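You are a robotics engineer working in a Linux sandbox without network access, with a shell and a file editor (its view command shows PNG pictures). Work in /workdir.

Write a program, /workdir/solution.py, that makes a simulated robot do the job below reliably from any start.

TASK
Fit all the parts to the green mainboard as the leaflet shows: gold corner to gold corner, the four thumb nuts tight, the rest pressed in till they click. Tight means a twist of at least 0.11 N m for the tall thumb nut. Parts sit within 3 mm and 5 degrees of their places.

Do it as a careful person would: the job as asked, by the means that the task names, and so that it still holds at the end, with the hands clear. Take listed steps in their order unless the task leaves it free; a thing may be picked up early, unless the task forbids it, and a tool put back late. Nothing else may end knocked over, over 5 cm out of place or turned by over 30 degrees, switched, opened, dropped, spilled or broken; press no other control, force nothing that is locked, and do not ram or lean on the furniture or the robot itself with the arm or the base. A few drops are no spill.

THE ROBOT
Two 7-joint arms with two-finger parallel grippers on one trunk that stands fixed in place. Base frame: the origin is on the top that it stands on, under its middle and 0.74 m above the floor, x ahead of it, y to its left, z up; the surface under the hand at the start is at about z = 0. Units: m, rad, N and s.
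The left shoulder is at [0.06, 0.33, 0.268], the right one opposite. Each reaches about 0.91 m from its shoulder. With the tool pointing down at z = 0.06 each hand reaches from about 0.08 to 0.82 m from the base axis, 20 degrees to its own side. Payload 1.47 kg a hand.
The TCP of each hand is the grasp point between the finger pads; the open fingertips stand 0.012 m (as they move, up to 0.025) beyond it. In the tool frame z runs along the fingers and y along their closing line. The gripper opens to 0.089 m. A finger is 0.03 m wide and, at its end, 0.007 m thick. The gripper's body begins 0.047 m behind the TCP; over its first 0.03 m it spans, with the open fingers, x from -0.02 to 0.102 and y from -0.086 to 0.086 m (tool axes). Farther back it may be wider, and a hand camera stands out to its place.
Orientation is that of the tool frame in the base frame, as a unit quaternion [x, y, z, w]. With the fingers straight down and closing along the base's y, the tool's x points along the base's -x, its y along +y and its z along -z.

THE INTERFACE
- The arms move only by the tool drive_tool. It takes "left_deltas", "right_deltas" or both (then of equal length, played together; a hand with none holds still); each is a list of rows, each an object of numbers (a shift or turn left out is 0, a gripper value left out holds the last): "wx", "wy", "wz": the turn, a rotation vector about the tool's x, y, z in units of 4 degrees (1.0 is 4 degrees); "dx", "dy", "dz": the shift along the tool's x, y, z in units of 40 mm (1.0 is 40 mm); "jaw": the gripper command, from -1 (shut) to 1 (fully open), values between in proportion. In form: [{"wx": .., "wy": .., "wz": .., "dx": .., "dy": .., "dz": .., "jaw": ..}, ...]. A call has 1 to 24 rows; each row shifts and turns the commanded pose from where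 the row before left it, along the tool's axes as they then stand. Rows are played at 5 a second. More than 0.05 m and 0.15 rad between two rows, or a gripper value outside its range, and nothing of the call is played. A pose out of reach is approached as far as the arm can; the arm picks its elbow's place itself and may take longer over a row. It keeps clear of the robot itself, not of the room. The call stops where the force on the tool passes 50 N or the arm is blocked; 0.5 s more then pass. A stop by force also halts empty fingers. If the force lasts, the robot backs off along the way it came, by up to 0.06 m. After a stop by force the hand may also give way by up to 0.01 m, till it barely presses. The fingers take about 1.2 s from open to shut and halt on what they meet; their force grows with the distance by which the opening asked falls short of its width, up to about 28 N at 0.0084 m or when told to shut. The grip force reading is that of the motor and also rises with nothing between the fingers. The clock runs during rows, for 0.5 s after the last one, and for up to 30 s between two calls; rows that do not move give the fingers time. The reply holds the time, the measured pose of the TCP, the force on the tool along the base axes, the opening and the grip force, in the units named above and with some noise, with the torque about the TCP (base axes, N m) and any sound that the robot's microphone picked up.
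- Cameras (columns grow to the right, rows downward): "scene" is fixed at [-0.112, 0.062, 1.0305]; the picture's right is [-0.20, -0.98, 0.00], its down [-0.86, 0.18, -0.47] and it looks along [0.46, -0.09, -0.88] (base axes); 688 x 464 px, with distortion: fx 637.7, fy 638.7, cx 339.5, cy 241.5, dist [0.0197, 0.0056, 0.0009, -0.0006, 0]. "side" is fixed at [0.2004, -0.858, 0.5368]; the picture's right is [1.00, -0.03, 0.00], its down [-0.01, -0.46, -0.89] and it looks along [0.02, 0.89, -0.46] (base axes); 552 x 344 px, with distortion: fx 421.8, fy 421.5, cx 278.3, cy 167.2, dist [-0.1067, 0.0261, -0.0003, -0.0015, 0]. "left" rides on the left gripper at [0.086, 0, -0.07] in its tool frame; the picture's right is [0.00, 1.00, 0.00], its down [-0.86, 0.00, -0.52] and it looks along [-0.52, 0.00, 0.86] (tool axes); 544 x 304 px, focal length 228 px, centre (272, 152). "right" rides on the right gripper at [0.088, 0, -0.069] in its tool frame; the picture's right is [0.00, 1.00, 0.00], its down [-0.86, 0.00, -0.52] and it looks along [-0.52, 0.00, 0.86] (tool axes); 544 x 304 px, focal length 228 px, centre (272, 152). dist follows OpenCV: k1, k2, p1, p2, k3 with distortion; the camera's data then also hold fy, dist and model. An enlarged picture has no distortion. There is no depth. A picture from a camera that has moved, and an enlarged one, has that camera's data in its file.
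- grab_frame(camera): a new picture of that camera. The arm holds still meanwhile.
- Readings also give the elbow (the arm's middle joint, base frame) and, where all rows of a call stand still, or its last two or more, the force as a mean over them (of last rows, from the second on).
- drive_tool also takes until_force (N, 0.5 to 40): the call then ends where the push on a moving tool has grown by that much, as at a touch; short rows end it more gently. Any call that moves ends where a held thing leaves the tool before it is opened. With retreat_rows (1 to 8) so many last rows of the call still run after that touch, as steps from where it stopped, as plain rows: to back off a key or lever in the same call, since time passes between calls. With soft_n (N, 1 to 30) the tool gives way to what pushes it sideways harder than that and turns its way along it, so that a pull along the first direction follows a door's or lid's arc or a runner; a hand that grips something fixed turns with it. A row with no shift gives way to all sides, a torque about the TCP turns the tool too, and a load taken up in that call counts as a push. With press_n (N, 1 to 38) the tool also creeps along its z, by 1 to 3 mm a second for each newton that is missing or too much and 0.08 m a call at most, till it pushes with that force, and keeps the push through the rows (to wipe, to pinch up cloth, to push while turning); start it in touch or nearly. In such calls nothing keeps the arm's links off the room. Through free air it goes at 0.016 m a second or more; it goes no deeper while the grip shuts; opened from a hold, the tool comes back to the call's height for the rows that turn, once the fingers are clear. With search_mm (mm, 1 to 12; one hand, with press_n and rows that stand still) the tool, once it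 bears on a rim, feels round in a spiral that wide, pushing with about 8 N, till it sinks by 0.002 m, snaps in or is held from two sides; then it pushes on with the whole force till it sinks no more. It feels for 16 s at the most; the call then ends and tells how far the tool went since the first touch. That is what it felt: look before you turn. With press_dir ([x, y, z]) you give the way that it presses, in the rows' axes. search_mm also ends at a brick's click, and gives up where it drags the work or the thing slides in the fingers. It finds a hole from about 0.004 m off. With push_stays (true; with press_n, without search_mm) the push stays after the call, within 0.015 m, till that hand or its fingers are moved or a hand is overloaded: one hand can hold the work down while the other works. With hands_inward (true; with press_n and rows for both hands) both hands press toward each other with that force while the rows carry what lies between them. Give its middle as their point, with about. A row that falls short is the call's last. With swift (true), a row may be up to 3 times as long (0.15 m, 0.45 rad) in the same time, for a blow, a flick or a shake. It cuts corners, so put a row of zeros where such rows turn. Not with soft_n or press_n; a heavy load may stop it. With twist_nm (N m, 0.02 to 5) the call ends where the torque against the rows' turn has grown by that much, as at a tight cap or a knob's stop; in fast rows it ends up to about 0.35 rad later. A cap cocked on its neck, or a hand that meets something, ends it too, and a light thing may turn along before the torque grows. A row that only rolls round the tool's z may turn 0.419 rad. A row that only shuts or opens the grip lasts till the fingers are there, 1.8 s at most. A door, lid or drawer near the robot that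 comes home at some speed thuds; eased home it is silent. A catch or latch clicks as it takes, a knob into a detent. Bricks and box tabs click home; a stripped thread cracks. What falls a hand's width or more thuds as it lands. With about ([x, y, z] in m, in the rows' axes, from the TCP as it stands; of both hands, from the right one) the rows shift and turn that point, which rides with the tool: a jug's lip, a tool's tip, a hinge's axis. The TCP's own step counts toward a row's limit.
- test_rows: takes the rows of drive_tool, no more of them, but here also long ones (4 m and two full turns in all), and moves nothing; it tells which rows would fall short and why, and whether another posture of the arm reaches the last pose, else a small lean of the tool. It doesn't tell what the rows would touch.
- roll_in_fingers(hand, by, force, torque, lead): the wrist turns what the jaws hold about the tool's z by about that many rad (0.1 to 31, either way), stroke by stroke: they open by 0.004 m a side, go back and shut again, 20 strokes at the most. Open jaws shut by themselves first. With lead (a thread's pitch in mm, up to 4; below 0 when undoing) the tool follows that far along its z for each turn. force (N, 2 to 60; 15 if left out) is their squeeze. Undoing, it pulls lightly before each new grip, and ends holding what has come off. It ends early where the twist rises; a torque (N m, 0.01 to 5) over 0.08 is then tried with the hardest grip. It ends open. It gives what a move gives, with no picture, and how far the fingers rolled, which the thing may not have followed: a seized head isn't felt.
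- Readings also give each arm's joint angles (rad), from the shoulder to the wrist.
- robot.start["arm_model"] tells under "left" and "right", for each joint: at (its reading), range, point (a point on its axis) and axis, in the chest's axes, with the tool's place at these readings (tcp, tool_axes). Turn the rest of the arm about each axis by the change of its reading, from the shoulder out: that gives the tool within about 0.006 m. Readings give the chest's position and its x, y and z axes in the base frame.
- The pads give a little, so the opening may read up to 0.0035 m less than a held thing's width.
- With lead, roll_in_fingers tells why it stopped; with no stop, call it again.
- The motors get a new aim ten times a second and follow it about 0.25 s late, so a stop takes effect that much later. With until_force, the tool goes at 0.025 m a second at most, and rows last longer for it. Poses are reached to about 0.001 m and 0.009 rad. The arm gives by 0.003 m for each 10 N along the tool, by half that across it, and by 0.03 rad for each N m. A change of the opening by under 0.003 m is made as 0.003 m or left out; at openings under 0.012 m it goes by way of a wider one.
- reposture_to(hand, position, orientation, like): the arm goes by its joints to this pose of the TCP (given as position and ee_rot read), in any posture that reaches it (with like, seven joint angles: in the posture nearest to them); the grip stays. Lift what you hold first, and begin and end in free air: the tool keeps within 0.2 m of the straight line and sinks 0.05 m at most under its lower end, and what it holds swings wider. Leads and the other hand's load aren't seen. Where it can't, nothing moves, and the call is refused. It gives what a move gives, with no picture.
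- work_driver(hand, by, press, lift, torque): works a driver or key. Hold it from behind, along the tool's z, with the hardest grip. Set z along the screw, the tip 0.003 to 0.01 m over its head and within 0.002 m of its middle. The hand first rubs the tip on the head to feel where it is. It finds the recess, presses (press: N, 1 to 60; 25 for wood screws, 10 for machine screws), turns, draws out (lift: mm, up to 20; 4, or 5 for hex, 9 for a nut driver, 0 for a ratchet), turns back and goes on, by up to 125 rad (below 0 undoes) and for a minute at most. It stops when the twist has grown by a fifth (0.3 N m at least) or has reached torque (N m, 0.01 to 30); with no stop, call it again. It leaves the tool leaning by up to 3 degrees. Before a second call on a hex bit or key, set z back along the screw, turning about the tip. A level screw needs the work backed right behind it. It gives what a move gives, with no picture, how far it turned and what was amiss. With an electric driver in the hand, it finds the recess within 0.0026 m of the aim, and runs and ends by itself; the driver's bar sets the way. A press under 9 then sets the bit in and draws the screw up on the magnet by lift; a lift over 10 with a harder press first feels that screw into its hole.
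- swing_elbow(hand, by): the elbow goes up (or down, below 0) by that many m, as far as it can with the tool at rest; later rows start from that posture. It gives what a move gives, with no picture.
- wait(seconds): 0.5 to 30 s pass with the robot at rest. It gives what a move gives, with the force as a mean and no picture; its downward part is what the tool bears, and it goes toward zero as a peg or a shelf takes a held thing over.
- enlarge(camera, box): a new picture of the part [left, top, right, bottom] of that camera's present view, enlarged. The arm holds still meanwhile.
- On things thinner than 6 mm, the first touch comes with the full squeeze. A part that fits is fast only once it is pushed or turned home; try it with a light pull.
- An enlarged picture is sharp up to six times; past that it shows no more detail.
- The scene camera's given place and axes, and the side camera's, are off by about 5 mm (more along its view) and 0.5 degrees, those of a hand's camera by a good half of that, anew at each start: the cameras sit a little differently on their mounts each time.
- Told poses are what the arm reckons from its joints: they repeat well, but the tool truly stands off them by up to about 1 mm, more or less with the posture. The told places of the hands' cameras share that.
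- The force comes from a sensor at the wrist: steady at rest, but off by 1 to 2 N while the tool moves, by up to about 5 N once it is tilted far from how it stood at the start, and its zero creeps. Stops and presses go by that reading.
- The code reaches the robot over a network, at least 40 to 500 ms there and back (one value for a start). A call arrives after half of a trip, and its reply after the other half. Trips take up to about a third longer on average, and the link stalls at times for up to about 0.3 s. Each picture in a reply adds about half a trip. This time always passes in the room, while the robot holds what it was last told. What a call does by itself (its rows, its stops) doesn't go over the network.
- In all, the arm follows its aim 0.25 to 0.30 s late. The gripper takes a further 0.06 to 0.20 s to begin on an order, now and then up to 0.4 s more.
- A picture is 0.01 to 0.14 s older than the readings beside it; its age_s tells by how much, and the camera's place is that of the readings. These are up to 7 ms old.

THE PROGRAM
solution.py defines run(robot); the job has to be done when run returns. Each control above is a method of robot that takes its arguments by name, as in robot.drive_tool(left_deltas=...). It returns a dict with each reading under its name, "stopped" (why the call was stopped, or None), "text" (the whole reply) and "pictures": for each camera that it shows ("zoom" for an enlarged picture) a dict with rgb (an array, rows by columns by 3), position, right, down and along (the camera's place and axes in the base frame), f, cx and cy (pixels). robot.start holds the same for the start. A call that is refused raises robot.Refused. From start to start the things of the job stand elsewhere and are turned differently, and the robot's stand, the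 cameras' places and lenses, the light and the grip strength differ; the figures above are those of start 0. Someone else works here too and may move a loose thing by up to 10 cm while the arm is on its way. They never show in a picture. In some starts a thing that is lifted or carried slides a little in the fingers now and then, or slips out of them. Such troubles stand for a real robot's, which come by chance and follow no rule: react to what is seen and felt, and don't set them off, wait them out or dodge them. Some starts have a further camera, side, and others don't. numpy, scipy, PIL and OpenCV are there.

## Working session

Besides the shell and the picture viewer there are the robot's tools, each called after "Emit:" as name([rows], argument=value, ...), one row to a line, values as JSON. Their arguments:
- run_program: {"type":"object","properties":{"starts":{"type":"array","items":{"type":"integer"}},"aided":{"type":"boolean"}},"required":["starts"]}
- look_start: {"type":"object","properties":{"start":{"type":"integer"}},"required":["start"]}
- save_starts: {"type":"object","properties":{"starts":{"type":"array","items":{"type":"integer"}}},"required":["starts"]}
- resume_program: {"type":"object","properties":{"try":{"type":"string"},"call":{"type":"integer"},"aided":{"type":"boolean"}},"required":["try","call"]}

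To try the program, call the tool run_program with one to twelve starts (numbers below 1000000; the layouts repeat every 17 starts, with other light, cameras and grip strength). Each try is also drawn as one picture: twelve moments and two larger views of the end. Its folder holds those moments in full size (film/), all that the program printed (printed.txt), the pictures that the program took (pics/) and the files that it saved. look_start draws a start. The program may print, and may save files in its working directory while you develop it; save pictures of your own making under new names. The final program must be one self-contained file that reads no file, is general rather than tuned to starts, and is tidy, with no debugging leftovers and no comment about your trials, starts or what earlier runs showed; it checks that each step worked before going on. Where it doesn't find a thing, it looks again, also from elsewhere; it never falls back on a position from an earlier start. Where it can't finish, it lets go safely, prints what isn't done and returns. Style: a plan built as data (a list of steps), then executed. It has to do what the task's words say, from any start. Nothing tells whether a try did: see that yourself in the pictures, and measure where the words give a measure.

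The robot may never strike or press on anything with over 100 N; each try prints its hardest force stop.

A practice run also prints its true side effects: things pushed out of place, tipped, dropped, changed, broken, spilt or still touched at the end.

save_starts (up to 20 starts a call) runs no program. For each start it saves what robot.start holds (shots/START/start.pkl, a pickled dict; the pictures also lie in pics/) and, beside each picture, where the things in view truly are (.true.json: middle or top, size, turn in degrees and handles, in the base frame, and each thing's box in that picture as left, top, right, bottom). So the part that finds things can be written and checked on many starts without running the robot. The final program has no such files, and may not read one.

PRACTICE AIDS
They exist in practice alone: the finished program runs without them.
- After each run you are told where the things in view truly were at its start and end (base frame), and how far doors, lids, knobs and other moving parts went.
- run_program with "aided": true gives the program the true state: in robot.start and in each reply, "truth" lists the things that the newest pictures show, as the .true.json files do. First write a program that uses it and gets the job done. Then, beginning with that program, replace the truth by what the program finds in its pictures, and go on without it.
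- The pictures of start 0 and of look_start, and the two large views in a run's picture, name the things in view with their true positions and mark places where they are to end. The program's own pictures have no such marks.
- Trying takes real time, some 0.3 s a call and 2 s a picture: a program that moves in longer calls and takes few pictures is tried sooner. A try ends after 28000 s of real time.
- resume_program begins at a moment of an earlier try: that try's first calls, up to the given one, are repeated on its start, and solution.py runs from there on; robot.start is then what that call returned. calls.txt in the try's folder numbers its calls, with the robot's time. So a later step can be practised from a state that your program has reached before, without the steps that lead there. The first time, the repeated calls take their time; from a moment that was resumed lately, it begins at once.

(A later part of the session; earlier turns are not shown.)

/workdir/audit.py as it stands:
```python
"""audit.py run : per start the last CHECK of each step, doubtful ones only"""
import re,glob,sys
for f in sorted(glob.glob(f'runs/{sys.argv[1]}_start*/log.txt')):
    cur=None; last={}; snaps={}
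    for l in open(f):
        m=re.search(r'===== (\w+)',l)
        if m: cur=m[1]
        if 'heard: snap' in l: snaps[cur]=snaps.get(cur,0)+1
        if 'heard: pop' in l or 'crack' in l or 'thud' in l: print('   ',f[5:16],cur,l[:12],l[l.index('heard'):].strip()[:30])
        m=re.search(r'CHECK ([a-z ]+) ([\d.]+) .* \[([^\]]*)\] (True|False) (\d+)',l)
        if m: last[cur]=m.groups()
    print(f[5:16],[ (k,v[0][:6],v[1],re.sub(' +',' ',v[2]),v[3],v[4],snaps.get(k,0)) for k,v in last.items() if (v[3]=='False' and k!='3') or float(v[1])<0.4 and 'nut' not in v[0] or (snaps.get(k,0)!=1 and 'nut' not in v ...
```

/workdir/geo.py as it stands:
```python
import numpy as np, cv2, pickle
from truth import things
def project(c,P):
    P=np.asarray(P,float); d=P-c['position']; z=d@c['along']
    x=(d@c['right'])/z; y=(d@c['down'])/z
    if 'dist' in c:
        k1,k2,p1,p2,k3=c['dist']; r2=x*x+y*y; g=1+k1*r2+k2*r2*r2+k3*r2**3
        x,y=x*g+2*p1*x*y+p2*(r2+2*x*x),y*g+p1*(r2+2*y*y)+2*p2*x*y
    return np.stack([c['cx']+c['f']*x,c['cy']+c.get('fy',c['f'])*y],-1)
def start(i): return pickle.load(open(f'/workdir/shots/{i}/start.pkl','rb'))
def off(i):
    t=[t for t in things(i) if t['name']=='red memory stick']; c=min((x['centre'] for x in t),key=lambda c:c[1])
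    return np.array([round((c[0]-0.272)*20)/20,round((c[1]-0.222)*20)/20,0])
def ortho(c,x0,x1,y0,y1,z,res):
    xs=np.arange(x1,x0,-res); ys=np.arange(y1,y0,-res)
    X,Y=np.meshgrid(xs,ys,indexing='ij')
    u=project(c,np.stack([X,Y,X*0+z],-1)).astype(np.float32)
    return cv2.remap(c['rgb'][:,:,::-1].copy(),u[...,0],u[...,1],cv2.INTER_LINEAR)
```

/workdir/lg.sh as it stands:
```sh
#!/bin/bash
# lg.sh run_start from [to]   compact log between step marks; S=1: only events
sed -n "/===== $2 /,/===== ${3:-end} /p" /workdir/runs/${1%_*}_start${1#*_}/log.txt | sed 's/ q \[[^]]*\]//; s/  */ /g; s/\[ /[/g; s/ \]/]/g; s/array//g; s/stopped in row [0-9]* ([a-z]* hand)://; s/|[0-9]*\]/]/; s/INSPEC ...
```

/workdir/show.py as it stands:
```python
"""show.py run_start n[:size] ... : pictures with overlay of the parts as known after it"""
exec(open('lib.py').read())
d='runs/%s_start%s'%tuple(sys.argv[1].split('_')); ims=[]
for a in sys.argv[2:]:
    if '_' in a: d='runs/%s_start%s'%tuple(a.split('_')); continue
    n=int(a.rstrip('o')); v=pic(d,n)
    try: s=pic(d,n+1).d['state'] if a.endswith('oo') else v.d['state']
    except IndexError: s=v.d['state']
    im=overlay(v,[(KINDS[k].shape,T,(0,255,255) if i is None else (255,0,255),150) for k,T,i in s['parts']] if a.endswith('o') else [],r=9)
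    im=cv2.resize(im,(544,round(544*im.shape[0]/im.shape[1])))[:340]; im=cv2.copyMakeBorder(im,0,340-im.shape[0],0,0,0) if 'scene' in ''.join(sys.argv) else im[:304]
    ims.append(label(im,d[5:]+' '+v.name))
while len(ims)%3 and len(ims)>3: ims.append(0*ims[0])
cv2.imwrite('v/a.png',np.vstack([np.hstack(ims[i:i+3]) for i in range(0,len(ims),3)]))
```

```bash
cd /workdir; cat src/85_fitting.py src/60_looking.py src/62_survey.py
```

```text
# ---------------------------------------------------------------------------
# Putting parts into their sockets, and fastening them
# ---------------------------------------------------------------------------

TIGHT = 0.18
THREAD_PITCH = 0.8


def socket_depth(step):
    return step.kind.mouth - step.seat[2]


def misfit(bench, part, step):
    """How far the part is from its place: sideways, upward, and in degrees."""
    seat = min(seats(bench, step), key=lambda T: angle_between(T, part.pose))
    offset = part.pose[:3, 3] - seat[:3, 3]
    angle = angle_between(seat, part.pose) if step.kind.symmetry else lean(-part.pose)
    return length(offset[:2]), offset[2], angle


def in_socket(bench, part, step):
    aside, high, angle = misfit(bench, part, step)
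    return aside < 3 and -3 < high < max(socket_depth(step) - 1.5, 3.0) and angle < 12


def board_views(bench, part):
    """Both hands' pictures of the part, squared up with the board round it."""
    views, pivot = both_views(bench, part), shift(*part.pose[:2, 3], PCB_TOP)
    for view in views:
        T = fit(BOARD, bench.board, [view], (0.8, 0.8, 0.6, 0.15, 0.15, 0.15), (1.5, 1.0, 0.6, 0.4),
                [(p.kind.body, p.pose) for p in bench.parts], pivot, 2000)
        say('ANCHOR', apply(bench.board @ inverse(T), pivot[:3, 3]) - pivot[:3, 3], f'{angle_between(T, bench.board):.2f}')  # DEV
        view.T = bench.board @ inverse(T) @ view.T
    return views


def watch(hand, part, seat, joints):
    """Have the other hand's camera watch the part from the side as it goes down to the seat."""
    body = part.kind.body
    points = shuffled(body.wire[body.wire[:, 2] < body.low[2] + 16])[:20]
    target = np.vstack([apply(part.pose, points), apply(shift(z=8) @ seat, points)])
    find_view(hand.other, target, frame_size(part.kind), [hand.pose @ LENS], 55, [part], 260.0,
              hand.balls_at(hand.joints, joints))


def push(hand, part, forces, floor):
    """Push the part down ever harder, with the hand at the floor at most, till it clicks.

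    A loaded arm gives way outward from its base, so the push leans toward the base.
    """
    inward = unit((SHOULDER[hand.side] - hand.pose[:3, 3]) * [1, 1, 0])
    for force in forces:
        if not part.fast:
            way = 0.25 * force * inward - (max(hand.pose[2, 3] - floor, 0) + 0.7 * force + 3) * Z
            hand.slide(shift(*way) @ hand.aim, step=0.8, until_force=force)
            if distance(hand.aim, hand.pose) > 2:
                hand.slide(hand.pose, step=4.0)


def line_up(hand, point):
    """Nudge the hand sideways till its part is right over the point."""
    for _ in range(4):
        miss = (point - hand.held.pose[:3, 3])[:2]
        if length(miss) > 0.35:
            hand.advance(shift(*0.7 * miss) @ hand.aim, step=1.0)


def insert(grasp, step):
    """Bring the held part into its socket, push it home if it is to click, and let go."""
    hand, site, depth = grasp.hand, grasp.sites[0], socket_depth(step)
    bench, part, seat = hand.bench, hand.held, site.T

    def over(height):
        return shift(z=height) @ seat @ inverse(hand.hold)

    hand.enter(over(depth + 15), grasp.joints[0], Z)
    watch(hand, part, seat, grasp.joints[0])
    inspect(hand, both_views(bench, part), True)
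    opening = site.exact(inverse(hand.hold), hand.span)[1] or opening_for(hand.span, 2.5)
    hand.adjust(over(part.pose[2, 3] - seat[2, 3]))
    part.step, part.fast, part.astray = step, False, False
    for attempt in range(5):
        hand.adjust(over(depth + 4))
        inspect(hand, board_views(bench, part), attempt > 0)
        hand.adjust(over(depth + 2), step=1.0)
        spiral = rotation(Z, 137 * attempt + 60 * hand.setbacks) @ X * 0.5 * np.sqrt(attempt)
        line_up(hand, seat[:3, 3] + spiral)
        hand.advance(shift(z=-depth - 8) @ hand.aim, step=0.8, until_force=6.0)
        say('DOWN', np.array(misfit(bench, part, step)), bf(part.pose), depth)  # DEV
        aside, high, _ = misfit(bench, part, step)
        if step.fastening == "click":
            if aside < 2.2 and high < depth + 3.6:
                push(hand, part, (15, 22, 29)[:2 + (attempt > 2)], over(0)[2, 3])
            say('PUSHED', part.fast, np.array(misfit(bench, part, step)))  # DEV
            if part.fast:
                break
            inspect(hand, board_views(bench, part), True)
            aside, high, _ = misfit(bench, part, step)
        if aside < 3 and high < max(depth - 2.2, 2.8):
            break
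        hand.slide(shift(z=max(depth + 4 - high, 3)) @ hand.aim, step=2.0)
    else:
        hand.withdraw(20, Z)
        raise Setback(f"the {part.kind.name} does not go in")
    hand.let_go(opening)


def deliver(bench, step):
    """Take the part that a hand holds to its socket, by way of the other hand if need be."""
    for _ in range(2):
        hand = next(h for h in bench.hands if h.held)
        if step.kind is BEEPER and plan_seating(hand, step):
            show_plug(hand)
        grasp = plan_seating(hand, step)
        if grasp:
            return insert(grasp, step)
        grasp = plan_taking(hand, step)
        if grasp is None:
            break
        say('TAKE', f'c{grasp.cost:.1f} tilt {lean(grasp.G):.0f}', grasp.span, apply(grasp.G, [0, 0, tip(grasp.span)]))  # DEV
        hand_over(hand, step, grasp)
    put_down(next(h for h in bench.hands if h.held))
    raise Setback(f"the {step.kind.name} has been put down, to be taken anew")


def come_over(bench, part, span, depth):
    """Bring a hand over the seated part, upright; the hand, and its pose with the tips so deep."""
    body, seat = part.kind.body, seats(bench, part.step)[0]
    top = max(s[5] for s in body.solids if s[0] < 0 < s[1] and s[2] < 0 < s[3])
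    seat = min(seats(bench, part.step), key=lambda T: angle_between(T, part.pose)) if part.kind.symmetry else seat
    site = Site(bench, [part], shift(z=misfit(bench, part, part.step)[1]) @ seat, (5.0,), {})
    long_way = np.eye(3)[body.extent[:2].argmax()]
    options = []
    for yaw, hand in itertools.product(range(0, 360, 30), bench.hands):
        R = rotation(Z, yaw) @ rotation(X, 180)
        a = Approach(R, span, span, np.array([[0, 0, top - depth + tip(span)]]), np.zeros(1), np.zeros(1))
        options.append(grasping(hand, a, a.costs + (span == 0) * (1 - abs(R[:, 1] @ long_way)), [site]))
    grasp = choose(options)
    if grasp is None:
        raise Setback(f"no hand can get at the seated {part.kind.name}")
    hand, T = grasp.hand, site.T @ grasp.G
    hand.set_opening(span and grasp.openings[0])
    hand.enter(shift(z=depth + 15) @ T, grasp.joints[0], Z)
    return hand, T


def press_home(bench, part):
    """Press on the part with the shut fingers till it clicks."""
    hand, T = come_over(bench, part, 0.0, 0.0)
    hand.advance(shift(z=4) @ T)
    hand.advance(shift(z=-8) @ T, step=0.8, until_force=5.0)
    push(hand, part, (15, 24, 34), T[2, 3] - max(misfit(bench, part, part.step)[1], 0))
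    say('PRESSED', part.fast, (inverse(T) @ hand.pose)[:3, 3])  # DEV
    hand.withdraw(STANDOFF, Z)
    return hand


def screw_down(bench, part):
    """Turn the nut till it is tight."""
    hand, T = come_over(bench, part, 20.0, 11.0)
    stops = []
    for _ in range(6 * hand.advance(T)):
        reply = bench.call("roll_in_fingers", hand=hand.side, by=25.0, torque=TIGHT, lead=THREAD_PITCH)
        hand.settle(reply, hand.pose)
        stops.append("torque asked" in (reply["stopped"] or ""))
        if stops[-2:] == [True, True] or reply["stopped"] and not stops[-1]:
            break
    part.fast |= stops[-2:] == [True, True]
    hand.withdraw(STANDOFF, Z)
    return hand


def close_in(bench, part):
    """Bring both hands' cameras to a part at its socket."""
    hand = nearer_hand(bench, part.centre)
    hand.other.stand_by()
    target = apply(part.pose, shuffled(part.kind.body.wire)[:30])
    find_view(hand, target, frame_size(part.kind), but=[part])
    watch(hand, part, part.pose, hand.joints)


def check(bench, part):
    """See that the part is in its socket; tell whether it is right down in its place."""
    shape, others, views = part.kind.shape, bench.things([part]), board_views(bench, part)
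    seat = min(seats(bench, part.step), key=lambda T: angle_between(T, part.pose))
    clear = partial(clarity, shape, views=views, others=others)
    part.pose = max((fit(shape, T, views, (1, 1, 1.5, 2, 2, 2), (1.5, 1.0, 0.6, 0.4), others)
                     for T in (seat, part.pose)), key=clear)
    if clear(part.pose) < SURE:
        part.pose = polish(shape, part.pose, views, others, bench.rng)[1]
    if not part.fast:
        part.pose = marked_way(part.kind, part.pose, views, others)
    aside, high, angle = misfit(bench, part, part.step)
    say('CHECK', part.kind.name, f'{clear(part.pose):.2f}', bf(part.pose), np.array([aside, high, angle]), part.fast, NN[0])  # DEV
    if clear(part.pose) > PLAUSIBLE and in_socket(bench, part, part.step):
        return aside < 2.2 and high < 1.5 and angle < 4
    if part.fast:
        part.pose = seat
        return False
    part.step = None
    raise Setback(f"the {part.kind.name} does not sit in its place")


def fasten(bench, part):
    """Make sure that the part is in its place, and fast; if it will not go home, it is astray."""
    fastening = part.step.fastening
    for tries_left in (2, 1, 0):
        down = check(bench, part)
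        part.fast |= down and fastening == "lay"
        if part.fast and (down or fastening != "screw" or not tries_left):
            return
        if tries_left:
            hand = (screw_down if fastening == "screw" else press_home)(bench, part)
            watch(hand, part, part.pose, hand.joints)
    part.step, part.astray = None, True
    raise Setback(f"the {part.kind.name} does not go home")
# ---------------------------------------------------------------------------
# Taking pictures
# ---------------------------------------------------------------------------

def camera_view(picture, error=np.eye(4), bias=(0, 0, 0)):
    R = Rotation.from_matrix(np.stack([picture[k] for k in ("right", "down", "along")], 1))
    T = pose(R.as_matrix(), 1000 * np.array(picture["position"]) + bias)
    return View(picture["rgb"], T @ error, picture["f"], picture["cx"], picture["cy"])


def photograph(bench, hand, point=None, size=None):
    """An enlarged picture that is size high at the point, by a hand's camera or from above."""
    name = hand.side if hand else "scene"
    error, bias = (hand.camera_error, hand.bias) if hand else (bench.camera_error, np.zeros(3))
    whole = camera_view(bench.cameras[name], error)
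    if hand:
        whole.T = hand.pose @ LENS @ error
    corner, extent = np.zeros(2), whole.size.astype(float)
    if point is not None:
        extent *= np.clip(size * whole.scale(point) / extent[1], 1 / 6, 1)
        corner = np.clip(whole.project(point) - extent / 2, 0, whole.size - extent)
    bounds = np.floor(10 * np.r_[corner, corner + extent]) / 10
    reply = bench.call("enlarge", camera=name, box=bounds.tolist())
    view = camera_view(reply["pictures"]["zoom"], error, bias)
    for h in bench.hands:
        view.screens += [(fingers(h.width), h.pose)] if h is hand else h.screens()
    dump(view, hand)  # DEV
    return view


def find_view(hand, target, size, earlier=(), slant=25, but=(), reach=175.0, partner=None):
    """Move the hand's camera to where it sees the target points best.

    The line of sight is to lean by about slant degrees and to differ from the earlier views'.
    """
    bench, point = hand.bench, target.mean(0)
    things = bench.things(but) + hand.other.screens()
    tool = np.vstack([gripper(FULL_OPENING).balls, fingers(0).balls])

    def viewing(azimuth, lean, stretch):
        far = max(reach, 1.6 * size) * stretch
        off_axis = 34 - np.degrees(np.arctan(size / 2 / far))
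        sight = rotation(Y, -off_axis) @ Z
        R = rotation(Z, azimuth) @ rotation(Y, lean - off_axis) @ rotation(X, 180)
        T = pose(R, point - R @ (LENS[:3, 3] + far * sight))
        overlap = max([R @ sight @ unit(point - E[:3, 3]) for E in earlier], default=0)
        cost = abs(lean - slant) / 25 + max(55 - np.degrees(np.arccos(overlap)), 0) / 9 + stretch
        yield cost
        found = hand.posture(T, tool=tool, partner=partner, room=CLEARANCE)
        if found:
            eye = apply(T, LENS[:3, 3])
            cost += found[1] + 7 * hidden(target + 2 * unit(eye - target), eye, things).mean()
            for effort, extra in ((0, 0.0), (40, 1.0)):
                yield cost + extra
                route = hand.route(found[0], effort)
                if route:
                    yield SimpleNamespace(cost=cost + extra, T=T, route=route)

    best = choose((viewing(azimuth + bench.rng.uniform(-5, 5), lean, stretch)
                   for azimuth in range(0, 360, 30) for lean in (12, 25, 40, 55, 70)
                   for stretch in (1, 1.45)), 25)
    if best is None:
        raise Setback(f"the {hand.side} camera cannot get a view")
    say('VIEW', hand.side, f'{best.cost:.1f}', len(best.route))  # DEV
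    hand.travel(best.T, best.route)


def look(hand, target, size, earlier=(), slant=25, but=()):
    find_view(hand, target, size, [view.T for view in earlier], slant, but)
    return photograph(hand.bench, hand, target.mean(0), size)
# ---------------------------------------------------------------------------
# Finding the board, and squaring the cameras up with it
# ---------------------------------------------------------------------------

def board_from_above(view):
    """The pose of the board in a picture of the whole bench, or None."""
    chart = Chart(view, (330, 0, PCB_TOP), 520, 3.0)
    _, T = chart.search(BOARD, [shift(330) @ turn(Z, a) for a in range(0, 360, 4)], detail=200)[0]
    T = fit(BOARD, T, [view], (10, 10, 0.01, 0.01, 0.01, 3), (4, 3, 2, 1.5), most=600)
    edges, colours, seen = judge(BOARD, T, [view])
    return T if edges > 0.4 and colours > 0.35 and seen > 0.8 else None


def leaflet_from_above(view, board):
    """The pose of the leaflet that stands behind the board, or None."""
    chart = Chart(view, apply(board, (0, 260, 120)), 330, 3.0).cover([(MAT, board)])
    stances = [board @ shift(0, 190) @ turn(Z, a) @ LEAFLET_LEAN for a in range(-20, 21, 2)]
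    fits = []
    for _, T in chart.search(LEAFLET, stances, 2, detail=160)[:12]:
        foot = view.cast(T[:3, 3], 0)
        fits.append(fit(LEAFLET, pose(T[:3, :3], foot), [view], (10, 10, 0.1, 0.7, 0.1, 3),
                        (4, 3, 2, 1.5), pivot=pose(board[:3, :3], foot)))
    best = max(fits, key=lambda T: judge(LEAFLET, T, [view])[0])
    return best if judge(LEAFLET, best, [view])[0] > 0.5 else None


def looked_at(view, z):
    return view.cast(view.eye + view.T[:3, :3] @ np.r_[(view.size / 2 - view.c) / view.f, 1], z)


def board_in(view, guess, near):
    """The pose of the board as one picture has it; near tells that the guess is close."""
    point = looked_at(view, PCB_TOP)
    if not near:
        guess = Chart(view, point, 130, 1.5).search(BOARD, [guess], detail=500)[0][1]
    return fit(BOARD, guess, [view], (4, 4, 6, 0.6, 0.6, 0.6),
               (3, 2, 1.2, 0.8, 0.5, 0.3)[2 * near:], pivot=pose(None, point), most=900)


def square_up(shots, board):
    """From each hand's pictures of the board: its camera's error, its bias, and the board's pose."""
    def unpack(x):
        return ([(step_pose(v[:6]), v[6:]) for v in x[:18].reshape(2, 9)],
                board @ step_pose([x[18], x[19], 0, 0, 0, x[20]]))

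    def correction(x, k, view):
        error, bias = unpack(x)[0][k]
        return shift(*bias) @ view.T @ error @ inverse(view.T)

    def misses(x):
        rows = [x[:18] / np.tile([3, 3, 3, 0.008, 0.008, 0.008, 0.6, 0.6, 0.45], 2)]
        for (k, view), T, point in zip(views, seen, points):
            D = correction(x, k, view) @ T @ inverse(unpack(x)[1])
            rows.append(np.r_[(apply(D, point) - point) / 0.3, rotvec(D[:3, :3]) / 0.002])
        return np.concatenate(rows)

    views = [(k, view) for k, own in enumerate(shots) for view in own]
    points = [looked_at(view, PCB_TOP) for _, view in views]
    x = np.zeros(21)
    for near in (False, True, True):
        seen = [board_in(view, inverse(correction(x, k, view)) @ unpack(x)[1], near) for k, view in views]
        x = least_squares(misses, x, loss="soft_l1", x_scale="jac").x
    say('CAL', np.sqrt((misses(x)[18:].reshape(-1,6)**2).mean(0))*[.3,.3,.3,.115,.115,.115], x[6:9], x[15:18], x[:3], x[9:12])  # DEV
    if np.median(np.abs(misses(x))) > 1.5:
        raise Setback("the hand cameras' pictures of the board do not agree")
    return unpack(x)


def get_bearings(bench):
    """Find the board and what stands round it, and square all the cameras up with the board."""
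    for hand in bench.hands:
        hand.slide(shift(z=max(400 - hand.pose[2, 3], 0)) @ hand.aim, step=30, rest=0)
    bench.fixtures = [(TRUNK, np.eye(4)), (UNSEEN, np.eye(4))]
    for place in range(len(WAITING_PLACES)):
        for hand in bench.hands:
            hand.stand_by(first=place)
        above = photograph(bench, None)
        board = board_from_above(above)
        leaflet = None if board is None else leaflet_from_above(above, board)
        if leaflet is not None:
            break
    if board is None:
        raise Setback("the mainboard is not to be seen")
    behind = (LEAFLET_ROOM, board) if leaflet is None else (LEAFLET, leaflet)
    bench.furnish(board, behind)
    bench.fixtures.append((PARTS_ROOM, board))
    shots = [[], []]
    for hand, views in zip(bench.hands, shots):
        for size, slant, x, y in ((250, 15, 0, 0), (130, 40, 30, -20), (130, 25, 0, 50),
                                  (130, 40, 30, -20), (130, 25, 0, 0)):
            views.append(look(hand, apply(board, [(x, y, 65)]), size, views, slant))
        hand.stand_by()
    errors, true_board = square_up(shots, board)
    for hand, (error, bias) in zip(bench.hands, errors):
        hand.camera_error, hand.bias = hand.camera_error @ error, hand.bias + bias
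        hand.aim = shift(*bias) @ hand.aim
    closer = photograph(bench, None, apply(board, (0, 0, PCB_TOP)), 260)
    amend = true_board @ inverse(
        fit(BOARD, board, [above, closer], (5, 5, 10, 0.6, 0.6, 0.6), (2, 1.2, 0.8, 0.5), most=900))
    bench.camera_error = bench.camera_error @ inverse(above.T) @ amend @ above.T
    above.T = amend @ above.T
    leaflet = leaflet_from_above(above, true_board)
    bench.furnish(true_board, behind if leaflet is None else (LEAFLET, leaflet))
```

```bash
cd /workdir; cat src/50_hands.py
```

```text
# ---------------------------------------------------------------------------
# What is known of the bench, and moving the hands over it
# ---------------------------------------------------------------------------

CLEARANCE = 14.0
FLOOR = 40.0
STANDOFF = 55.0
NO_TOOL = np.zeros((0, 4))
WAITING_PLACES = ((340, 420, 380, 20, 0), (190, 600, 400, 65, 0), (40, 640, 400, 95, 0),
                  (330, 400, 600, 15, 45))
WAITING_POSTURE = {"left": (-0.2, -0.6, -0.1, 2.1, 0, 1.6, 0), "right": (-0.5, -0.6, 0.1, 2.1, 0, 1.6, 0)}
JOINT_WEIGHTS = np.array([1.0, 1.0, 0.7, 0.7, 0.35, 0.35, 0.2])


class Setback(Exception):
    """Something did not go as planned, and the step has to be taken up afresh."""


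@dataclass(eq=False)
class Part:
    """A part on the bench or in a hand.

    It has a step while it is at that step's socket; it is astray if it would not go home there.
    Misses and moves count how often it could not be taken, and how often it was put down.
    """
    kind: Kind
    pose: np.ndarray
    step: Step = None
    fast: bool = False
    astray: bool = False
    misses: int = 0
    moves: int = 0

    @property
    def centre(self):
        return apply(self.pose, self.kind.shape.centre)


class Bench:
    """The robot's last readings, and the things that have been seen on the bench."""

    def __init__(self, robot):
        self.robot, self.reply = robot, robot.start
        self.cameras = robot.start["pictures"]
        self.board = self.overview = None
        self.camera_error = np.eye(4)
        self.fixtures = [(TRUNK, np.eye(4))]
        self.parts, self.mirages, self.traces = [], [], []
        self.hands = [Hand(self, side) for side in SIDES]
        self.rng = np.random.default_rng(0)

    def call(self, control, **arguments):
        CALLS[0] += 1  # DEV
        try:
            reply = getattr(self.robot, control)(**arguments)
        except self.robot.Refused as refusal:
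            raise Setback(f"the robot refused {control}: {refusal}") from None
        self.reply = {**self.reply, **reply}
        for hand in self.hands:
            if hand.held:
                hand.held.pose = hand.pose @ hand.hold
        self.listen([line for line in reply["text"].splitlines() if line.startswith("heard")])
        return reply

    def listen(self, sounds):
        """A click tells that the part at the fingers has gone home, a pop that it has come out."""
        tips = np.array([apply(hand.pose, tip(hand.width) * Z) for hand in self.hands])
        for sound in re.findall("snap|click|pop", " ".join(sounds))[-1:]:
            parts = [p for p in self.parts if sound == "pop" or p.step and not p.fast]
            if parts:
                part = min(parts, key=lambda p: p.kind.body.distance(apply(inverse(p.pose), tips)).min())
                if part.step is None or part.step.fastening in ("click", "press"):
                    part.fast = sound != "pop"

    def furnish(self, board, leaflet):
        self.board = board
        self.fixtures = [(TRUNK, np.eye(4)), leaflet] + [
            (shape, board) for shape in (BOARD, TRAY, MAT, PEDESTAL, HOLDERS, NEIGHBOURS, WALLS)]

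    def things(self, but=()):
        return self.fixtures + [(p.kind.body, p.pose) for p in self.parts if p not in but]

    def obstacles(self, but=()):
        return self.things(but) + [(KEEP_OUT, np.eye(4))]

    def loose(self, kind=None):
        return [p for p in self.parts if p.step is None and kind in (None, p.kind)]

    def placed(self, step):
        """The part that is at this step's socket, or None."""
        return next((p for p in self.parts if p.step is step), None)

    def missing(self, kind):
        return sum(s.kind is kind for s in PLAN) - sum(p.kind is kind for p in self.parts)

    def lose(self, part, mirage=False):
        """Forget the part, but for the place at which to look for it first, or not to see it again."""
        self.parts.remove(part)
        self.traces.append((part.kind, part.centre))
        self.mirages += [(part.kind, part.centre)] * mirage

    def fooled(self, kind, point):
        """Whether something at this point has been taken for a part of this kind before."""
        return any(k is kind and length((point - p)[:2]) < 15 for k, p in self.mirages)

    def level(self, point):
        """The height on which a thing would lie at this point."""
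        x, y, _ = apply(inverse(self.board), point)
        return max((z for shape, z in ((MAT, 12), (TRAY, PCB_TOP), (PEDESTAL, 22))
                    if shape.distance(np.array([x, y, 10])) <= 0), default=0)


def moved_balls(T, shape):
    return np.c_[apply(T, shape.balls[:, :3]), shape.balls[:, 3]]


def apart(centres, radii, other_centres, other_radii):
    """For each set of spheres, its least distance from the other spheres."""
    squares = (dot(centres, centres)[..., None] + dot(other_centres, other_centres)[..., None, :]
               - 2 * centres @ other_centres.swapaxes(-1, -2))
    return (np.sqrt(np.abs(squares)) - radii[:, None] - other_radii).min((-1, -2))


class Hand:
    """One arm with its gripper and camera.

    Its aim is the pose that it was last told; its trail are the postures that it came by.
    """

    def __init__(self, bench, side):
        self.bench, self.side = bench, side
        self.bias = np.zeros(3)
        self.camera_error = np.eye(4)
        self.held, self.hold, self.span, self.setbacks = None, None, 0.0, 0
        self.aim, self.trail, self.refused = self.pose, [], []

    def reading(self, name):
        return np.array(self.bench.reply[f"{self.side}_{name}"], float)

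    @property
    def other(self):
        return self.bench.hands[1 - SIDES.index(self.side)]

    @property
    def pose(self):
        return pose(Rotation.from_quat(self.reading("ee_rot")).as_matrix(),
                    1000 * self.reading("position") + self.bias)

    @property
    def joints(self):
        return self.reading("joint angles")

    @property
    def width(self):
        return 1000 * float(self.reading("grip_width"))

    @property
    def tool_balls(self):
        """Spheres round the gripper and what it holds, in the tool's frame."""
        rows = gripper(self.width).balls
        return np.vstack([rows, moved_balls(self.hold, self.held.kind.body)]) if self.held else rows

    @property
    def shoulder(self):
        """The spheres round that part of the arm which is in the way even as it waits."""
        return tuple(column[:3] for column in self.balls(WAITING_POSTURE[self.side], NO_TOOL))

    def balls(self, joints, tool=None):
        """Centres and radii of spheres round the arm and its tool."""
        tool = self.tool_balls if tool is None else tool
        frames = link_poses(self.side, joints)
        links = frames[..., BALL_LINKS, :3, :]
        centres = (links[..., :3] @ BALL_CENTRES[self.side][..., None])[..., 0] + links[..., 3]
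        ends = tool[:, :3] @ frames[..., 6, :3, :3].swapaxes(-1, -2) + frames[..., 6, None, :3, 3]
        return np.concatenate([centres, ends], -2), np.r_[BALL_RADII, tool[:, 3]]

    def balls_at(self, *postures):
        """The spheres for all of these postures together."""
        return tuple(np.concatenate(column) for column in zip(*map(self.balls, postures)))

    def screens(self):
        """The shapes with which the arm and its gripper can stand in a camera's way."""
        links = Shape([rod(x, y, 1.7 * r, z - 0.8 * r, z + 0.8 * r)
                       for (x, y, z), r in zip(*self.balls(self.joints, NO_TOOL))])
        return [(links, np.eye(4)), (gripper(self.width), self.pose)]

    def clearance(self, joints, tool=None, partner=None, floor=0.0):
        """How much room each posture leaves; partner is the other arm's spheres."""
        centres, radii = self.balls(joints, tool)
        points, size = centres[:, FOREARM], radii[FOREARM]
        room = np.minimum(nearness(points, self.bench.obstacles([self.held]), size + 2 * CLEARANCE),
                          points[..., 2] - floor)
        return np.minimum.reduce([
            (room - size).min(1), apart(centres, radii, *(partner or self.other.balls(self.other.joints))),
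            apart(centres[:, WRIST], radii[WRIST], centres[:, UPPER_ARM], radii[UPPER_ARM])])

    def posture(self, T, near=None, tool=None, partner=None, room=CLEARANCE / 2):
        """The best free posture that puts the tool at T, and its cost; None if there is none."""
        start, pull = (self.joints, 0.04) if near is None else (near, 6.0)

        def rated(*last):
            q = postures(self.side, shift(*-self.bias) @ T, *last)
            return q, (strain(q) + pull * (((q - start) * JOINT_WEIGHTS) ** 2).sum(1)
                       + sum(3.0 * (np.abs(q - goal).max(1) < 0.3) for goal in self.refused))

        q, cost = rated()
        if near is not None and len(q):
            finer, costs = rated(q[cost.argmin(), 6] + np.arange(-12, 13) * 0.005)
            q, cost = np.vstack([q, finer[costs.argmin()]]), np.r_[cost, costs.min()]
        best = np.argsort(cost)[:30:2] if near is None else np.argsort(cost)[:4]
        if not len(best):
            return None
        free = self.clearance(q[best], tool, partner)
        cost = np.where(free > room, cost[best] + np.maximum(1.5 * CLEARANCE - free, 0) / 20, np.inf)
        return (q[best[cost.argmin()]], cost.min()) if cost.min() < 8 else None

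    def gate(self, T, joints, way, tool=None, partner=None):
        """The nearest pose from T along the way at which the tool is in free air, and its posture."""
        for reach in range(0, 101, 20):
            P = shift(*reach * way) @ T
            found = self.posture(P, joints, tool, partner, room=5)
            if found:
                return P, found[0]
        return None

    def waypoints(self, start, goal, partner):
        """Postures by which a route might lead, the likeliest first."""
        yield from (q for q in self.trail if np.abs(q - start).max() > 0.1)
        for q in (start, goal):
            T = shift(*self.bias) @ link_poses(self.side, q)[6]
            for way in (Z, -T[:3, 2], unit(Z - X), unit(Z + 2 * X)):
                found = [q]
                for far in (40, 100, 170, 240):
                    found = found and self.posture(shift(*far * way) @ T, found[0], partner=partner)
                    yield from found[:1] if found else ()
            for share in (0.4, 1.0):
                yield np.r_[q[:4] + share * (WAITING_POSTURE[self.side][:4] - q[:4]), q[4:]]
        rng = self.bench.rng
        blends = start + np.clip(rng.uniform(-0.3, 1.3, (120, 1)), 0, 1) * (goal - start)
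        yield from np.clip(blends + rng.normal(0, 0.35, (120, 7)) - 0.2 * np.eye(7)[1],
                           JOINT_LOW + 0.15, JOINT_HIGH - 0.15)

    def route(self, goal, effort=250, partner=None):
        """Postures that lead clear of everything from the present one to the goal, or None."""
        start = self.joints
        ends = link_poses(self.side, np.array([start, goal]))[:, 6]
        lowest = min((centres[:, 2] - radii).min() for centres, radii in map(self.balls, (start, goal)))
        floor = np.clip(lowest - CLEARANCE, 0, FLOOR)
        room = partial(self.clearance, partner=partner, floor=floor)
        slack = room(np.array([start, goal])) - 1

        def passable(a, b):
            way = np.linspace(a, b, 4 + int(45 * np.abs((b - a) * JOINT_WEIGHTS).sum()))
            tool = link_poses(self.side, way)[:, 6]
            gone = np.linalg.norm(tool[:, None, :3, 3] - ends[:, :3, 3], axis=-1)
            needed = np.minimum(CLEARANCE, (slack + 0.12 * gone).min(1))
            return (room(way) > needed).all()

        if slack[1] < 0:
            return None
        if passable(start, goal):
            return [goal]
        if not effort:
            return None
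        nodes = np.vstack([start, goal, *self.waypoints(start, goal, partner)])
        nodes = np.vstack([nodes[:2], nodes[2:][room(nodes[2:]) > CLEARANCE][:60]])
        lengths = np.linalg.norm((nodes[:, None] - nodes) * JOINT_WEIGHTS, axis=-1) + 0.3
        lengths[0, 1] = lengths[1, 0] = 0
        checked = set()
        for _ in range(effort):
            before = dijkstra(lengths, indices=1, return_predecessors=True)[1]
            path = [0]
            while before[path[-1]] >= 0:
                path.append(before[path[-1]])
            if len(path) == 1:
                break
            for edge in zip(path, path[1:]):
                if edge not in checked and not passable(*nodes[list(edge)]):
                    lengths[edge] = lengths[edge[::-1]] = 0
                    break
                checked.add(edge)
            else:
                return list(nodes[path[1:]])
        return None

    def swing(self, goal, T=None, halvings=2):
        """Go straight by the joints, in stretches that keep the tool near its line."""
        way = np.linspace(self.joints, goal, 15)
        tool = link_poses(self.side, way)[:, 6]
        p = tool[:, :3, 3]
        told = tool[-1] if T is None else shift(*-self.bias) @ T
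        reply = None
        if (length(p - np.linspace(p[0], p[-1], 15)).max() < 110 and np.abs(goal - way[0])[:6].max() < 1.7
                and p[:, 2].min() > min(p[0, 2], p[-1, 2]) - 25):
            try:
                reply = self.bench.call(
                    "reposture_to", hand=self.side, position=(told[:3, 3] / 1000).tolist(),
                    orientation=Rotation.from_matrix(told[:3, :3]).as_quat().tolist(), like=goal.tolist())
            except Setback:
                say('REFUSED', self.side, halvings, way[0].round(3).tolist(), goal.round(3).tolist(), 'other', self.other.joints.round(3).tolist())  # DEV
                halvings -= 1
                if halvings < 0:
                    self.refused.append(goal)
                    raise
        if reply is None:
            self.swing(way[7], None, halvings)
            return self.swing(goal, T, halvings)
        self.settle(reply, shift(*self.bias) @ told)
        if np.abs(self.joints - goal).max() > 0.15: say('OFF GOAL', (self.joints - goal).round(2))  # DEV
        if reply["stopped"]:
            raise Setback(f"the {self.side} arm was stopped: {reply['stopped']}")
        if length(self.balls(self.joints)[0] - self.balls(goal)[0]).max() > 90:
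            self.refused.append(goal)
            raise Setback(f"the {self.side} arm has taken another posture than planned")

    def travel(self, T, route):
        """Go through free air along the route, which ends at the pose T."""
        self.trail = [self.joints, *route, *self.trail][:8]
        for q in route[:-1]:
            self.swing(q)
        self.swing(route[-1], T)

    def settle(self, reply, aim):
        """Note where a move has left the hand, and whether it still has its load."""
        stopped = reply["stopped"] or ""
        self.aim = self.pose if stopped and "row's line" not in stopped else aim
        log(self, reply, aim)  # DEV
        if self.held and ("left the tool" in stopped or self.width < 0.5 * self.span):
            part, self.held = self.held, None
            if part.step is None:
                self.bench.lose(part)
            raise Setback(f"the {part.kind.name} slipped out of the fingers")

    def slide(self, T, step=12.0, rest=2, **options):
        """Move the tool along a straight line to T."""
        twist = rotvec(self.aim[:3, :3].T @ T[:3, :3])
        way = T[:3, 3] - self.aim[:3, 3]
        count = max(min(np.linalg.norm(way) / step, 24 - rest), np.linalg.norm(twist) / 0.05, 1)
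        count = min(int(np.ceil(count)), 24 - rest)
        rows, R = [], self.aim[:3, :3]
        for _ in range(count):
            values = np.r_[R.T @ way / 40, np.degrees(twist) / 4] / count
            rows.append(dict(zip(("dx", "dy", "dz", "wx", "wy", "wz"), values.tolist())))
            R = R @ Rotation.from_rotvec(twist / count).as_matrix()
        reply = self.bench.call("drive_tool", **{f"{self.side}_deltas": rows + [{}] * rest}, **options)
        if reply["stopped"]:
            gone = unit(way) * (unit(way) @ (self.pose - self.aim)[:3, 3])
            T = self.pose if length(twist) > 0.03 else shift(*gone) @ self.aim
        self.settle(reply, T)

    def set_opening(self, width):
        jaw = float(np.clip(2 * width / FULL_OPENING - 1, -1, 1))
        self.settle(self.bench.call("drive_tool", **{f"{self.side}_deltas": [{"jaw": jaw}]}), self.aim)

    def enter(self, T, joints, way):
        """Travel to the nearest free pose along the way from T; an idle other arm makes room."""
        other = self.other
        gate = self.gate(T, joints, way, partner=None if other.held else other.shoulder)
        for place in (0, 1, 3) if gate else ():
            if not other.held:
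                with suppress(Setback):
                    other.stand_by(self.balls_at(joints, gate[1]), place)
            route = self.clearance(joints[None], NO_TOOL)[0] > 0 and self.route(gate[1])
            if route:
                return self.travel(gate[0], route)
        self.refused.append(joints)
        raise Setback(f"no room for the {self.side} hand to come near")

    def advance(self, T, **options):
        """Slide to T, ready to stop at a touch; tell whether the tool got there."""
        if distance(self.aim, T) > 0.1 or angle_between(self.aim, T) > 0.1:
            self.slide(T, **{"step": 4.0, "until_force": 7.0, **options})
        return distance(self.pose, T) < 3

    def adjust(self, T, **options):
        """Advance to where a new look at a held part calls for; a great turn needs a new plan."""
        if angle_between(self.aim, T) > 10:
            raise Setback("the part has turned in the fingers")
        return self.advance(T, **options)

    def withdraw(self, least, way=None):
        """Back off along the way or the fingers, at least so far, into free air."""
        way = -self.pose[:3, 2] if way is None else way
        T = shift(*least * way) @ self.aim
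        self.slide((self.gate(T, self.joints, way) or (T,))[0], step=8.0, rest=0)

    def let_go(self, opening):
        self.held = None
        self.set_opening(opening)
        self.withdraw(STANDOFF)

    def stand_by(self, partner=None, first=0, insist=True):
        """Take the arm out of the way, to its own side; if need be, an idle other arm goes first."""
        s = 1 if self.side == "left" else -1
        for x, y, z, yaw, pitch in WAITING_PLACES[first:]:
            T = shift(x, s * y, z) @ turn(Z, s * yaw) @ turn(Y, -pitch) @ turn(X, 180)
            found = self.posture(T, partner=partner, room=CLEARANCE)
            if found and np.abs(self.joints - found[0]).max() < 0.15:
                return
            route = found and self.route(found[0])
            if route:
                return self.travel(T, route)
        if insist and not self.other.held:
            self.other.stand_by(insist=False)
            return self.stand_by(partner, first, False)
        raise Setback(f"no free way for the {self.side} arm to a place where it can wait")
```

```bash
cd /workdir; S=1 W=150 ./lg.sh 024_90 15 16 | grep -v SIGHT | head -70
```

```text
[1770] ===== 15 clock 1769.8 pic 231 call 854
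[1790] PIN boot module -> 0.56 [173.6 85.7 11.5] r[-2.1 -2.4 178.6]
[1795] PIN boot module -> 0.54 [173.5 84.9 11.3] r[2 0.5 -179.9]
[1795] PICK left c0.7 ['Site', 'Site'] tilt 1/0 9.0 [21.0, 18.0] [-0 0 26.2]
[1806] CONFIRM 0.80 [0.83 0.94 1] [0.88 0.23 -0.16]
[1818] DROP boot module [2.5 92.1 95.7] r[0.1 0.6 -179.8]
[1821] SETBACK the boot module was let go 236
[1823] CHANGE boot module 0.08 0.29 0.25 [-127.5 421.6 42] r[-0 -0 90]
[1823] CHANGE boot module 0.05 0.17 0.25 [-14 421.6 86] r[-0 -0 90]
[1823] CHANGE boot module 0.04 6.53 0.25 [-16.3 421.4 10] r[-0 -0 90]
[1823] CHANGE boot module 0.13 1.18 0.25 [81.8 423.1 46] r[-0 -0 90]
[1823] CHANGE boot module 0.16 1.20 0.25 [-130.9 254.7 146] r[-0 -0 90]
[1823] CHANGE boot module 0.13 0.95 0.25 [181.8 421.8 34] r[-0 -0 90]
[1823] CHANGE boot module 0.02 15.80 0.25 [35.3 236.9 110] r[-0 -0 90]
[1823] CHANGE boot module 0.17 1.02 0.25 [-128.8 224.4 90] r[-0 -0 90]
[1823] CHANGE boot module 0.04 0.13 0.25 [123.9 205.6 50] r[-0 -0 90]
[1823] CHANGE boot module 0.05 0.14 0.25 [93.2 198 38] r[-0 -0 90]
[1823] CHANGE boot module 0.28 3.07 0.56 [2.5 137.6 6] r[-0 -0 90]
[1823] CHANGE boot module 0.06 0.17 0.25 [160.7 192.4 26] r[-0 -0 90]
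[1823] CHANGE boot module 0.09 0.47 0.25 [590 157.9 154] r[-0 -0 90]
[1823] CHANGE boot module 0.06 0.16 0.25 [113.2 -8.1 62] r[-0 -0 90]
[1823] CHANGE boot module 0.06 0.30 0.25 [613.2 146 154] r[-0 -0 90]
[1823] CHANGE boot module 0.07 0.34 0.25 [598.5 110.1 154] r[-0 -0 90]
[1823] CHANGE boot module 0.04 0.11 0.25 [113.9 -58 46] r[-0 -0 90]
[1823] CHANGE boot module 0.12 1.05 0.25 [411.5 10.7 102] r[-0 -0 90]
[1823] CHANGE boot module 0.04 0.12 0.25 [113.7 -87.2 62] r[-0 -0 90]
[1823] CHANGE boot module 0.02 0.10 0.25 [537.1 51.2 122] r[-0 -0 90]
[1823] CHANGE boot module 0.10 2.47 0.25 [365.6 -24.9 6] r[-0 -0 90]
[1823] CHANGE boot module 0.04 0.15 0.25 [428 -0.6 38] r[-0 -0 90]
[1823] CHANGE boot module 0.02 0.09 0.25 [491.4 12.2 102] r[-0 -0 90]
[1823] CHANGE boot module 0.03 0.11 0.25 [470.2 -0.8 66] r[-0 -0 90]
[1823] CHANGE boot module 0.11 1.38 0.25 [502.4 -23.1 6] r[-0 -0 90]
[1823] CHANGE boot module 0.04 5.52 0.25 [597.3 -41.4 134] r[-0 -0 90]
[1823] CHANGE boot module 0.07 0.35 0.25 [610.7 9.7 134] r[-0 -0 90]
[1823] CHANGE boot module 0.01 13.21 0.25 [599.2 -163.8 134] r[-0 -0 90]
[1830] PIN boot module -> 0.12 [-0.4 127 31] r[-1.8 -92.9 3.5]
[1835] PIN boot module -> 0.14 [19.3 126.6 19.7] r[-4.9 -90.3 5.9]
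[1835] SETBACK the boot module is not where it was seen 240
[1842] CHANGE boot module 0.07 0.25 0.25 [-127.9 421.2 42] r[-0 -0 90]
[1842] CHANGE boot module 0.06 0.22 0.25 [-15.3 423.5 82] r[-0 -0 90]
[1842] CHANGE boot module 0.04 6.56 0.25 [-16 421.5 10] r[-0 -0 90]
[1842] CHANGE boot module 0.14 1.30 0.25 [80.6 421.2 50] r[-0 -0 90]
[1842] CHANGE boot module 0.16 1.19 0.25 [-130.2 254.3 146] r[-0 -0 90]
[1842] CHANGE boot module 0.14 1.25 0.25 [179.7 422.8 34] r[-0 -0 90]
[1842] CHANGE boot module 0.02 15.82 0.25 [34.9 236.3 110] r[-0 -0 90]
[1842] CHANGE boot module 0.17 0.97 0.25 [-130 224.1 90] r[-0 -0 90]
[1842] CHANGE boot module 0.05 0.11 0.25 [-13.6 192.6 34] r[-0 -0 90]
[1842] CHANGE boot module 0.05 0.14 0.25 [123.6 205.1 50] r[-0 -0 90]
[1842] CHANGE boot module 0.08 0.19 0.25 [82.4 196.5 34] r[-0 -0 90]
[1842] CHANGE boot module 0.35 3.15 0.56 [6.3 138 6] r[-0 -0 90]
[1842] CHANGE boot module 0.10 0.61 0.25 [588.1 153.7 154] r[-0 -0 90]
[1842] CHANGE boot module 0.06 0.32 0.25 [613.2 146.2 154] r[-0 -0 90]
[1842] CHANGE boot module 0.08 0.43 0.25 [599.1 110.5 154] r[-0 -0 90]
[1842] CHANGE boot module 0.04 0.14 0.25 [113.3 -57.1 46] r[-0 -0 90]
[1842] CHANGE boot module 0.02 0.09 0.25 [356.8 15.7 102] r[-0 -0 90]
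[1842] CHANGE boot module 0.12 1.11 0.25 [411.6 9.9 102] r[-0 -0 90]
[1842] CHANGE boot module 0.04 0.12 0.25 [113.9 -86.6 62] r[-0 -0 90]
[1842] CHANGE boot module 0.03 0.13 0.25 [536.9 52.6 122] r[-0 -0 90]
[1842] CHANGE boot module 0.11 2.32 0.25 [365.5 -24.6 6] r[-0 -0 90]
[1842] CHANGE boot module 0.02 0.10 0.25 [439 -0.3 34] r[-0 -0 90]
[1842] CHANGE boot module 0.04 0.17 0.25 [470.2 -0.5 70] r[-0 -0 90]
[1842] CHANGE boot module 0.03 0.16 0.25 [546.2 9.4 134] r[-0 -0 90]
[1842] CHANGE boot module 0.11 1.31 0.25 [502.4 -24.7 6] r[-0 -0 90]
[1842] CHANGE boot module 0.03 6.16 0.25 [597.8 -40.3 134] r[-0 -0 90]
[1842] CHANGE boot module 0.06 0.30 0.25 [612.4 9.8 134] r[-0 -0 90]
[1842] CHANGE boot module 0.01 12.86 0.25 [598.3 -163.9 134] r[-0 -0 90]
[1851] PIN boot module -> 0.03 [-177.6 208.7 78.1] r[147.5 12.5 89.1]
[1857] PIN boot module -> 0.04 [-90.8 202.4 116.6] r[-104.3 82.3 79.1]
[1857] SETBACK the boot module is not where it was seen 244
[1863] CHANGE boot module 0.07 0.21 0.25 [-125.1 422.2 42] r[-0 -0 90]
```

```bash
cd /workdir; ls runs/024_start90/ | grep scene | tr '\n' ' '; python show.py 024_90 232 237 239o 240o 238o 241; grep -c CHANGE runs/024_start*/log.txt
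```

```text
001_scene.pkl 012_scene.pkl 013_scene.pkl 014_scene.pkl 015_scene.pkl 016_scene.pkl 017_scene.pkl 018_scene.pkl 019_scene.pkl 020_scene.pkl 021_scene.pkl 026_scene.pkl 043_scene.pkl 048_scene.pkl 063_scene.pkl 068_scene.pkl 072_scene.pkl 074_scene.pkl 075_scene.pkl 076_scene.pkl 077_scene.pkl 078_scene.pkl 079_scene.pkl 080_scene.pkl 081_scene.pkl 096_scene.pkl 101_scene.pkl 113_scene.pkl 118_scene.pkl 136_scene.pkl 141_scene.pkl 153_scene.pkl 164_scene.pkl 189_scene.pkl 194_scene.pkl 205_scene.pkl 211_scene.pkl 232_scene.pkl 237_scene.pkl 241_scene.pkl 245_scene.pkl 249_scene.pkl 253_scene.pkl 255_scene.pkl 256_scene.pkl 257_scene.pkl 258_scene.pkl 259_scene.pkl 260_scene.pkl 261_scene.pkl 262_scene.pkl 270_scene.pkl 274_scene.pkl 278_scene.pkl 282_scene.pkl 283_scene.pkl 288_scene.pkl 307_scene.pkl 312_scene.pkl 324_scene.pkl 326_scene.pkl 327_scene.pkl 328_scene.pkl 329_scene.pkl 330_scene.pkl 331_scene.pkl 332_scene.pkl 333_scene.pkl 353_scene.pkl 354_scene.pkl 355_scene.pkl 356_scene.pkl 357_scene.pkl 358_scene.pkl 359_scene.pkl 360_scene.pkl 361_scene.pkl 362_scene.pkl 363_scene.pkl 364_scene.pkl 365_scene.pkl 366_scene.pkl 367_scene.pkl 368_scene.pkl 385_scene.pkl 386_scene.pkl 387_scene.pkl 388_scene.pkl 389_scene.pkl 390_scene.pkl 391_scene.pkl 392_scene.pkl 397_scene.pkl 406_scene.pkl 408_scene.pkl 409_scene.pkl 410_scene.pkl 411_scene.pkl 412_scene.pkl 413_scene.pkl 414_scene.pkl 415_scene.pkl 435_scene.pkl 436_scene.pkl 437_scene.pkl 438_scene.pkl 439_scene.pkl 440_scene.pkl 441_scene.pkl 442_scene.pkl 443_scene.pkl 444_scene.pkl 445_scene.pkl 446_scene.pkl 447_scene.pkl 448_scene.pkl 449_scene.pkl 450_scene.pkl 467_scene.pkl 468_scene.pkl 469_scene.pkl 470_scene.pkl 471_scene.pkl 472_scene.pkl 473_scene.pkl 474_scene.pkl runs/024_start85/log.txt:26
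runs/024_start88/log.txt:156
runs/024_start90/log.txt:418
runs/024_start91/log.txt:150
runs/024_start93/log.txt:59
runs/024_start94/log.txt:353
runs/024_start95/log.txt:22
runs/024_start96/log.txt:91
runs/024_start97/log.txt:141
runs/024_start98/log.txt:18Traceback (most recent call last):
  File "/workdir/show.py", line 9, in <module>
    im=overlay(v,[(KINDS[k].shape,T,(0,255,255) if i is None else (255,0,255),150) for k,T,i in s['parts']] if a.endswith('o') else [],r=9)
                   ~~~~~^^^
TypeError: list indices must be integers or slices, not str
```

View /workdir/v/a.png

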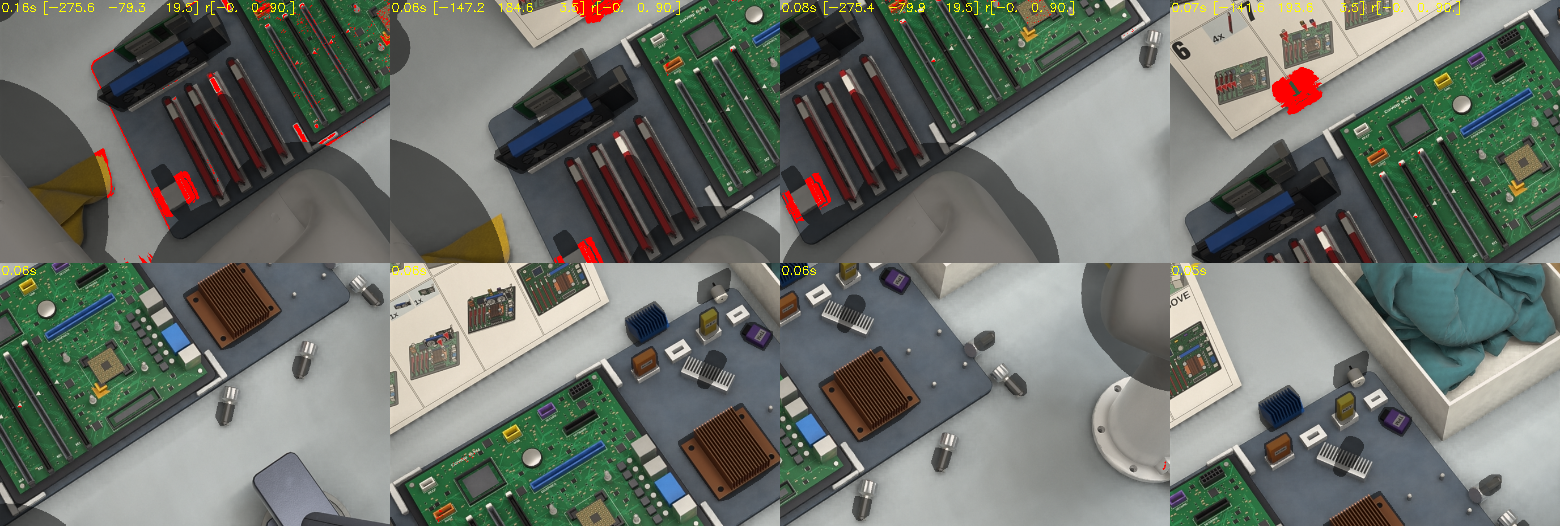

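```bash
cd /workdir; grep -n "kind_of\|KINDS\[" lib.py t_events.py audit.py fake.py | head; sed -i 's/KINDS\[k\].shape/kind_of(k).shape/' show.py; python show.py 024_90 232 237 239o 240o 238o 241
```

```text
lib.py:40:    b.parts=[Part(kind_of(k),T,None if i is None else PLAN[i]) for k,T,i in s['parts']]
t_events.py:24:    s=pic(ev['d'],ev['n']+1).d['state']; c=[T for k,T,i in s['parts'] if kind_of(k) is p.kind]
```

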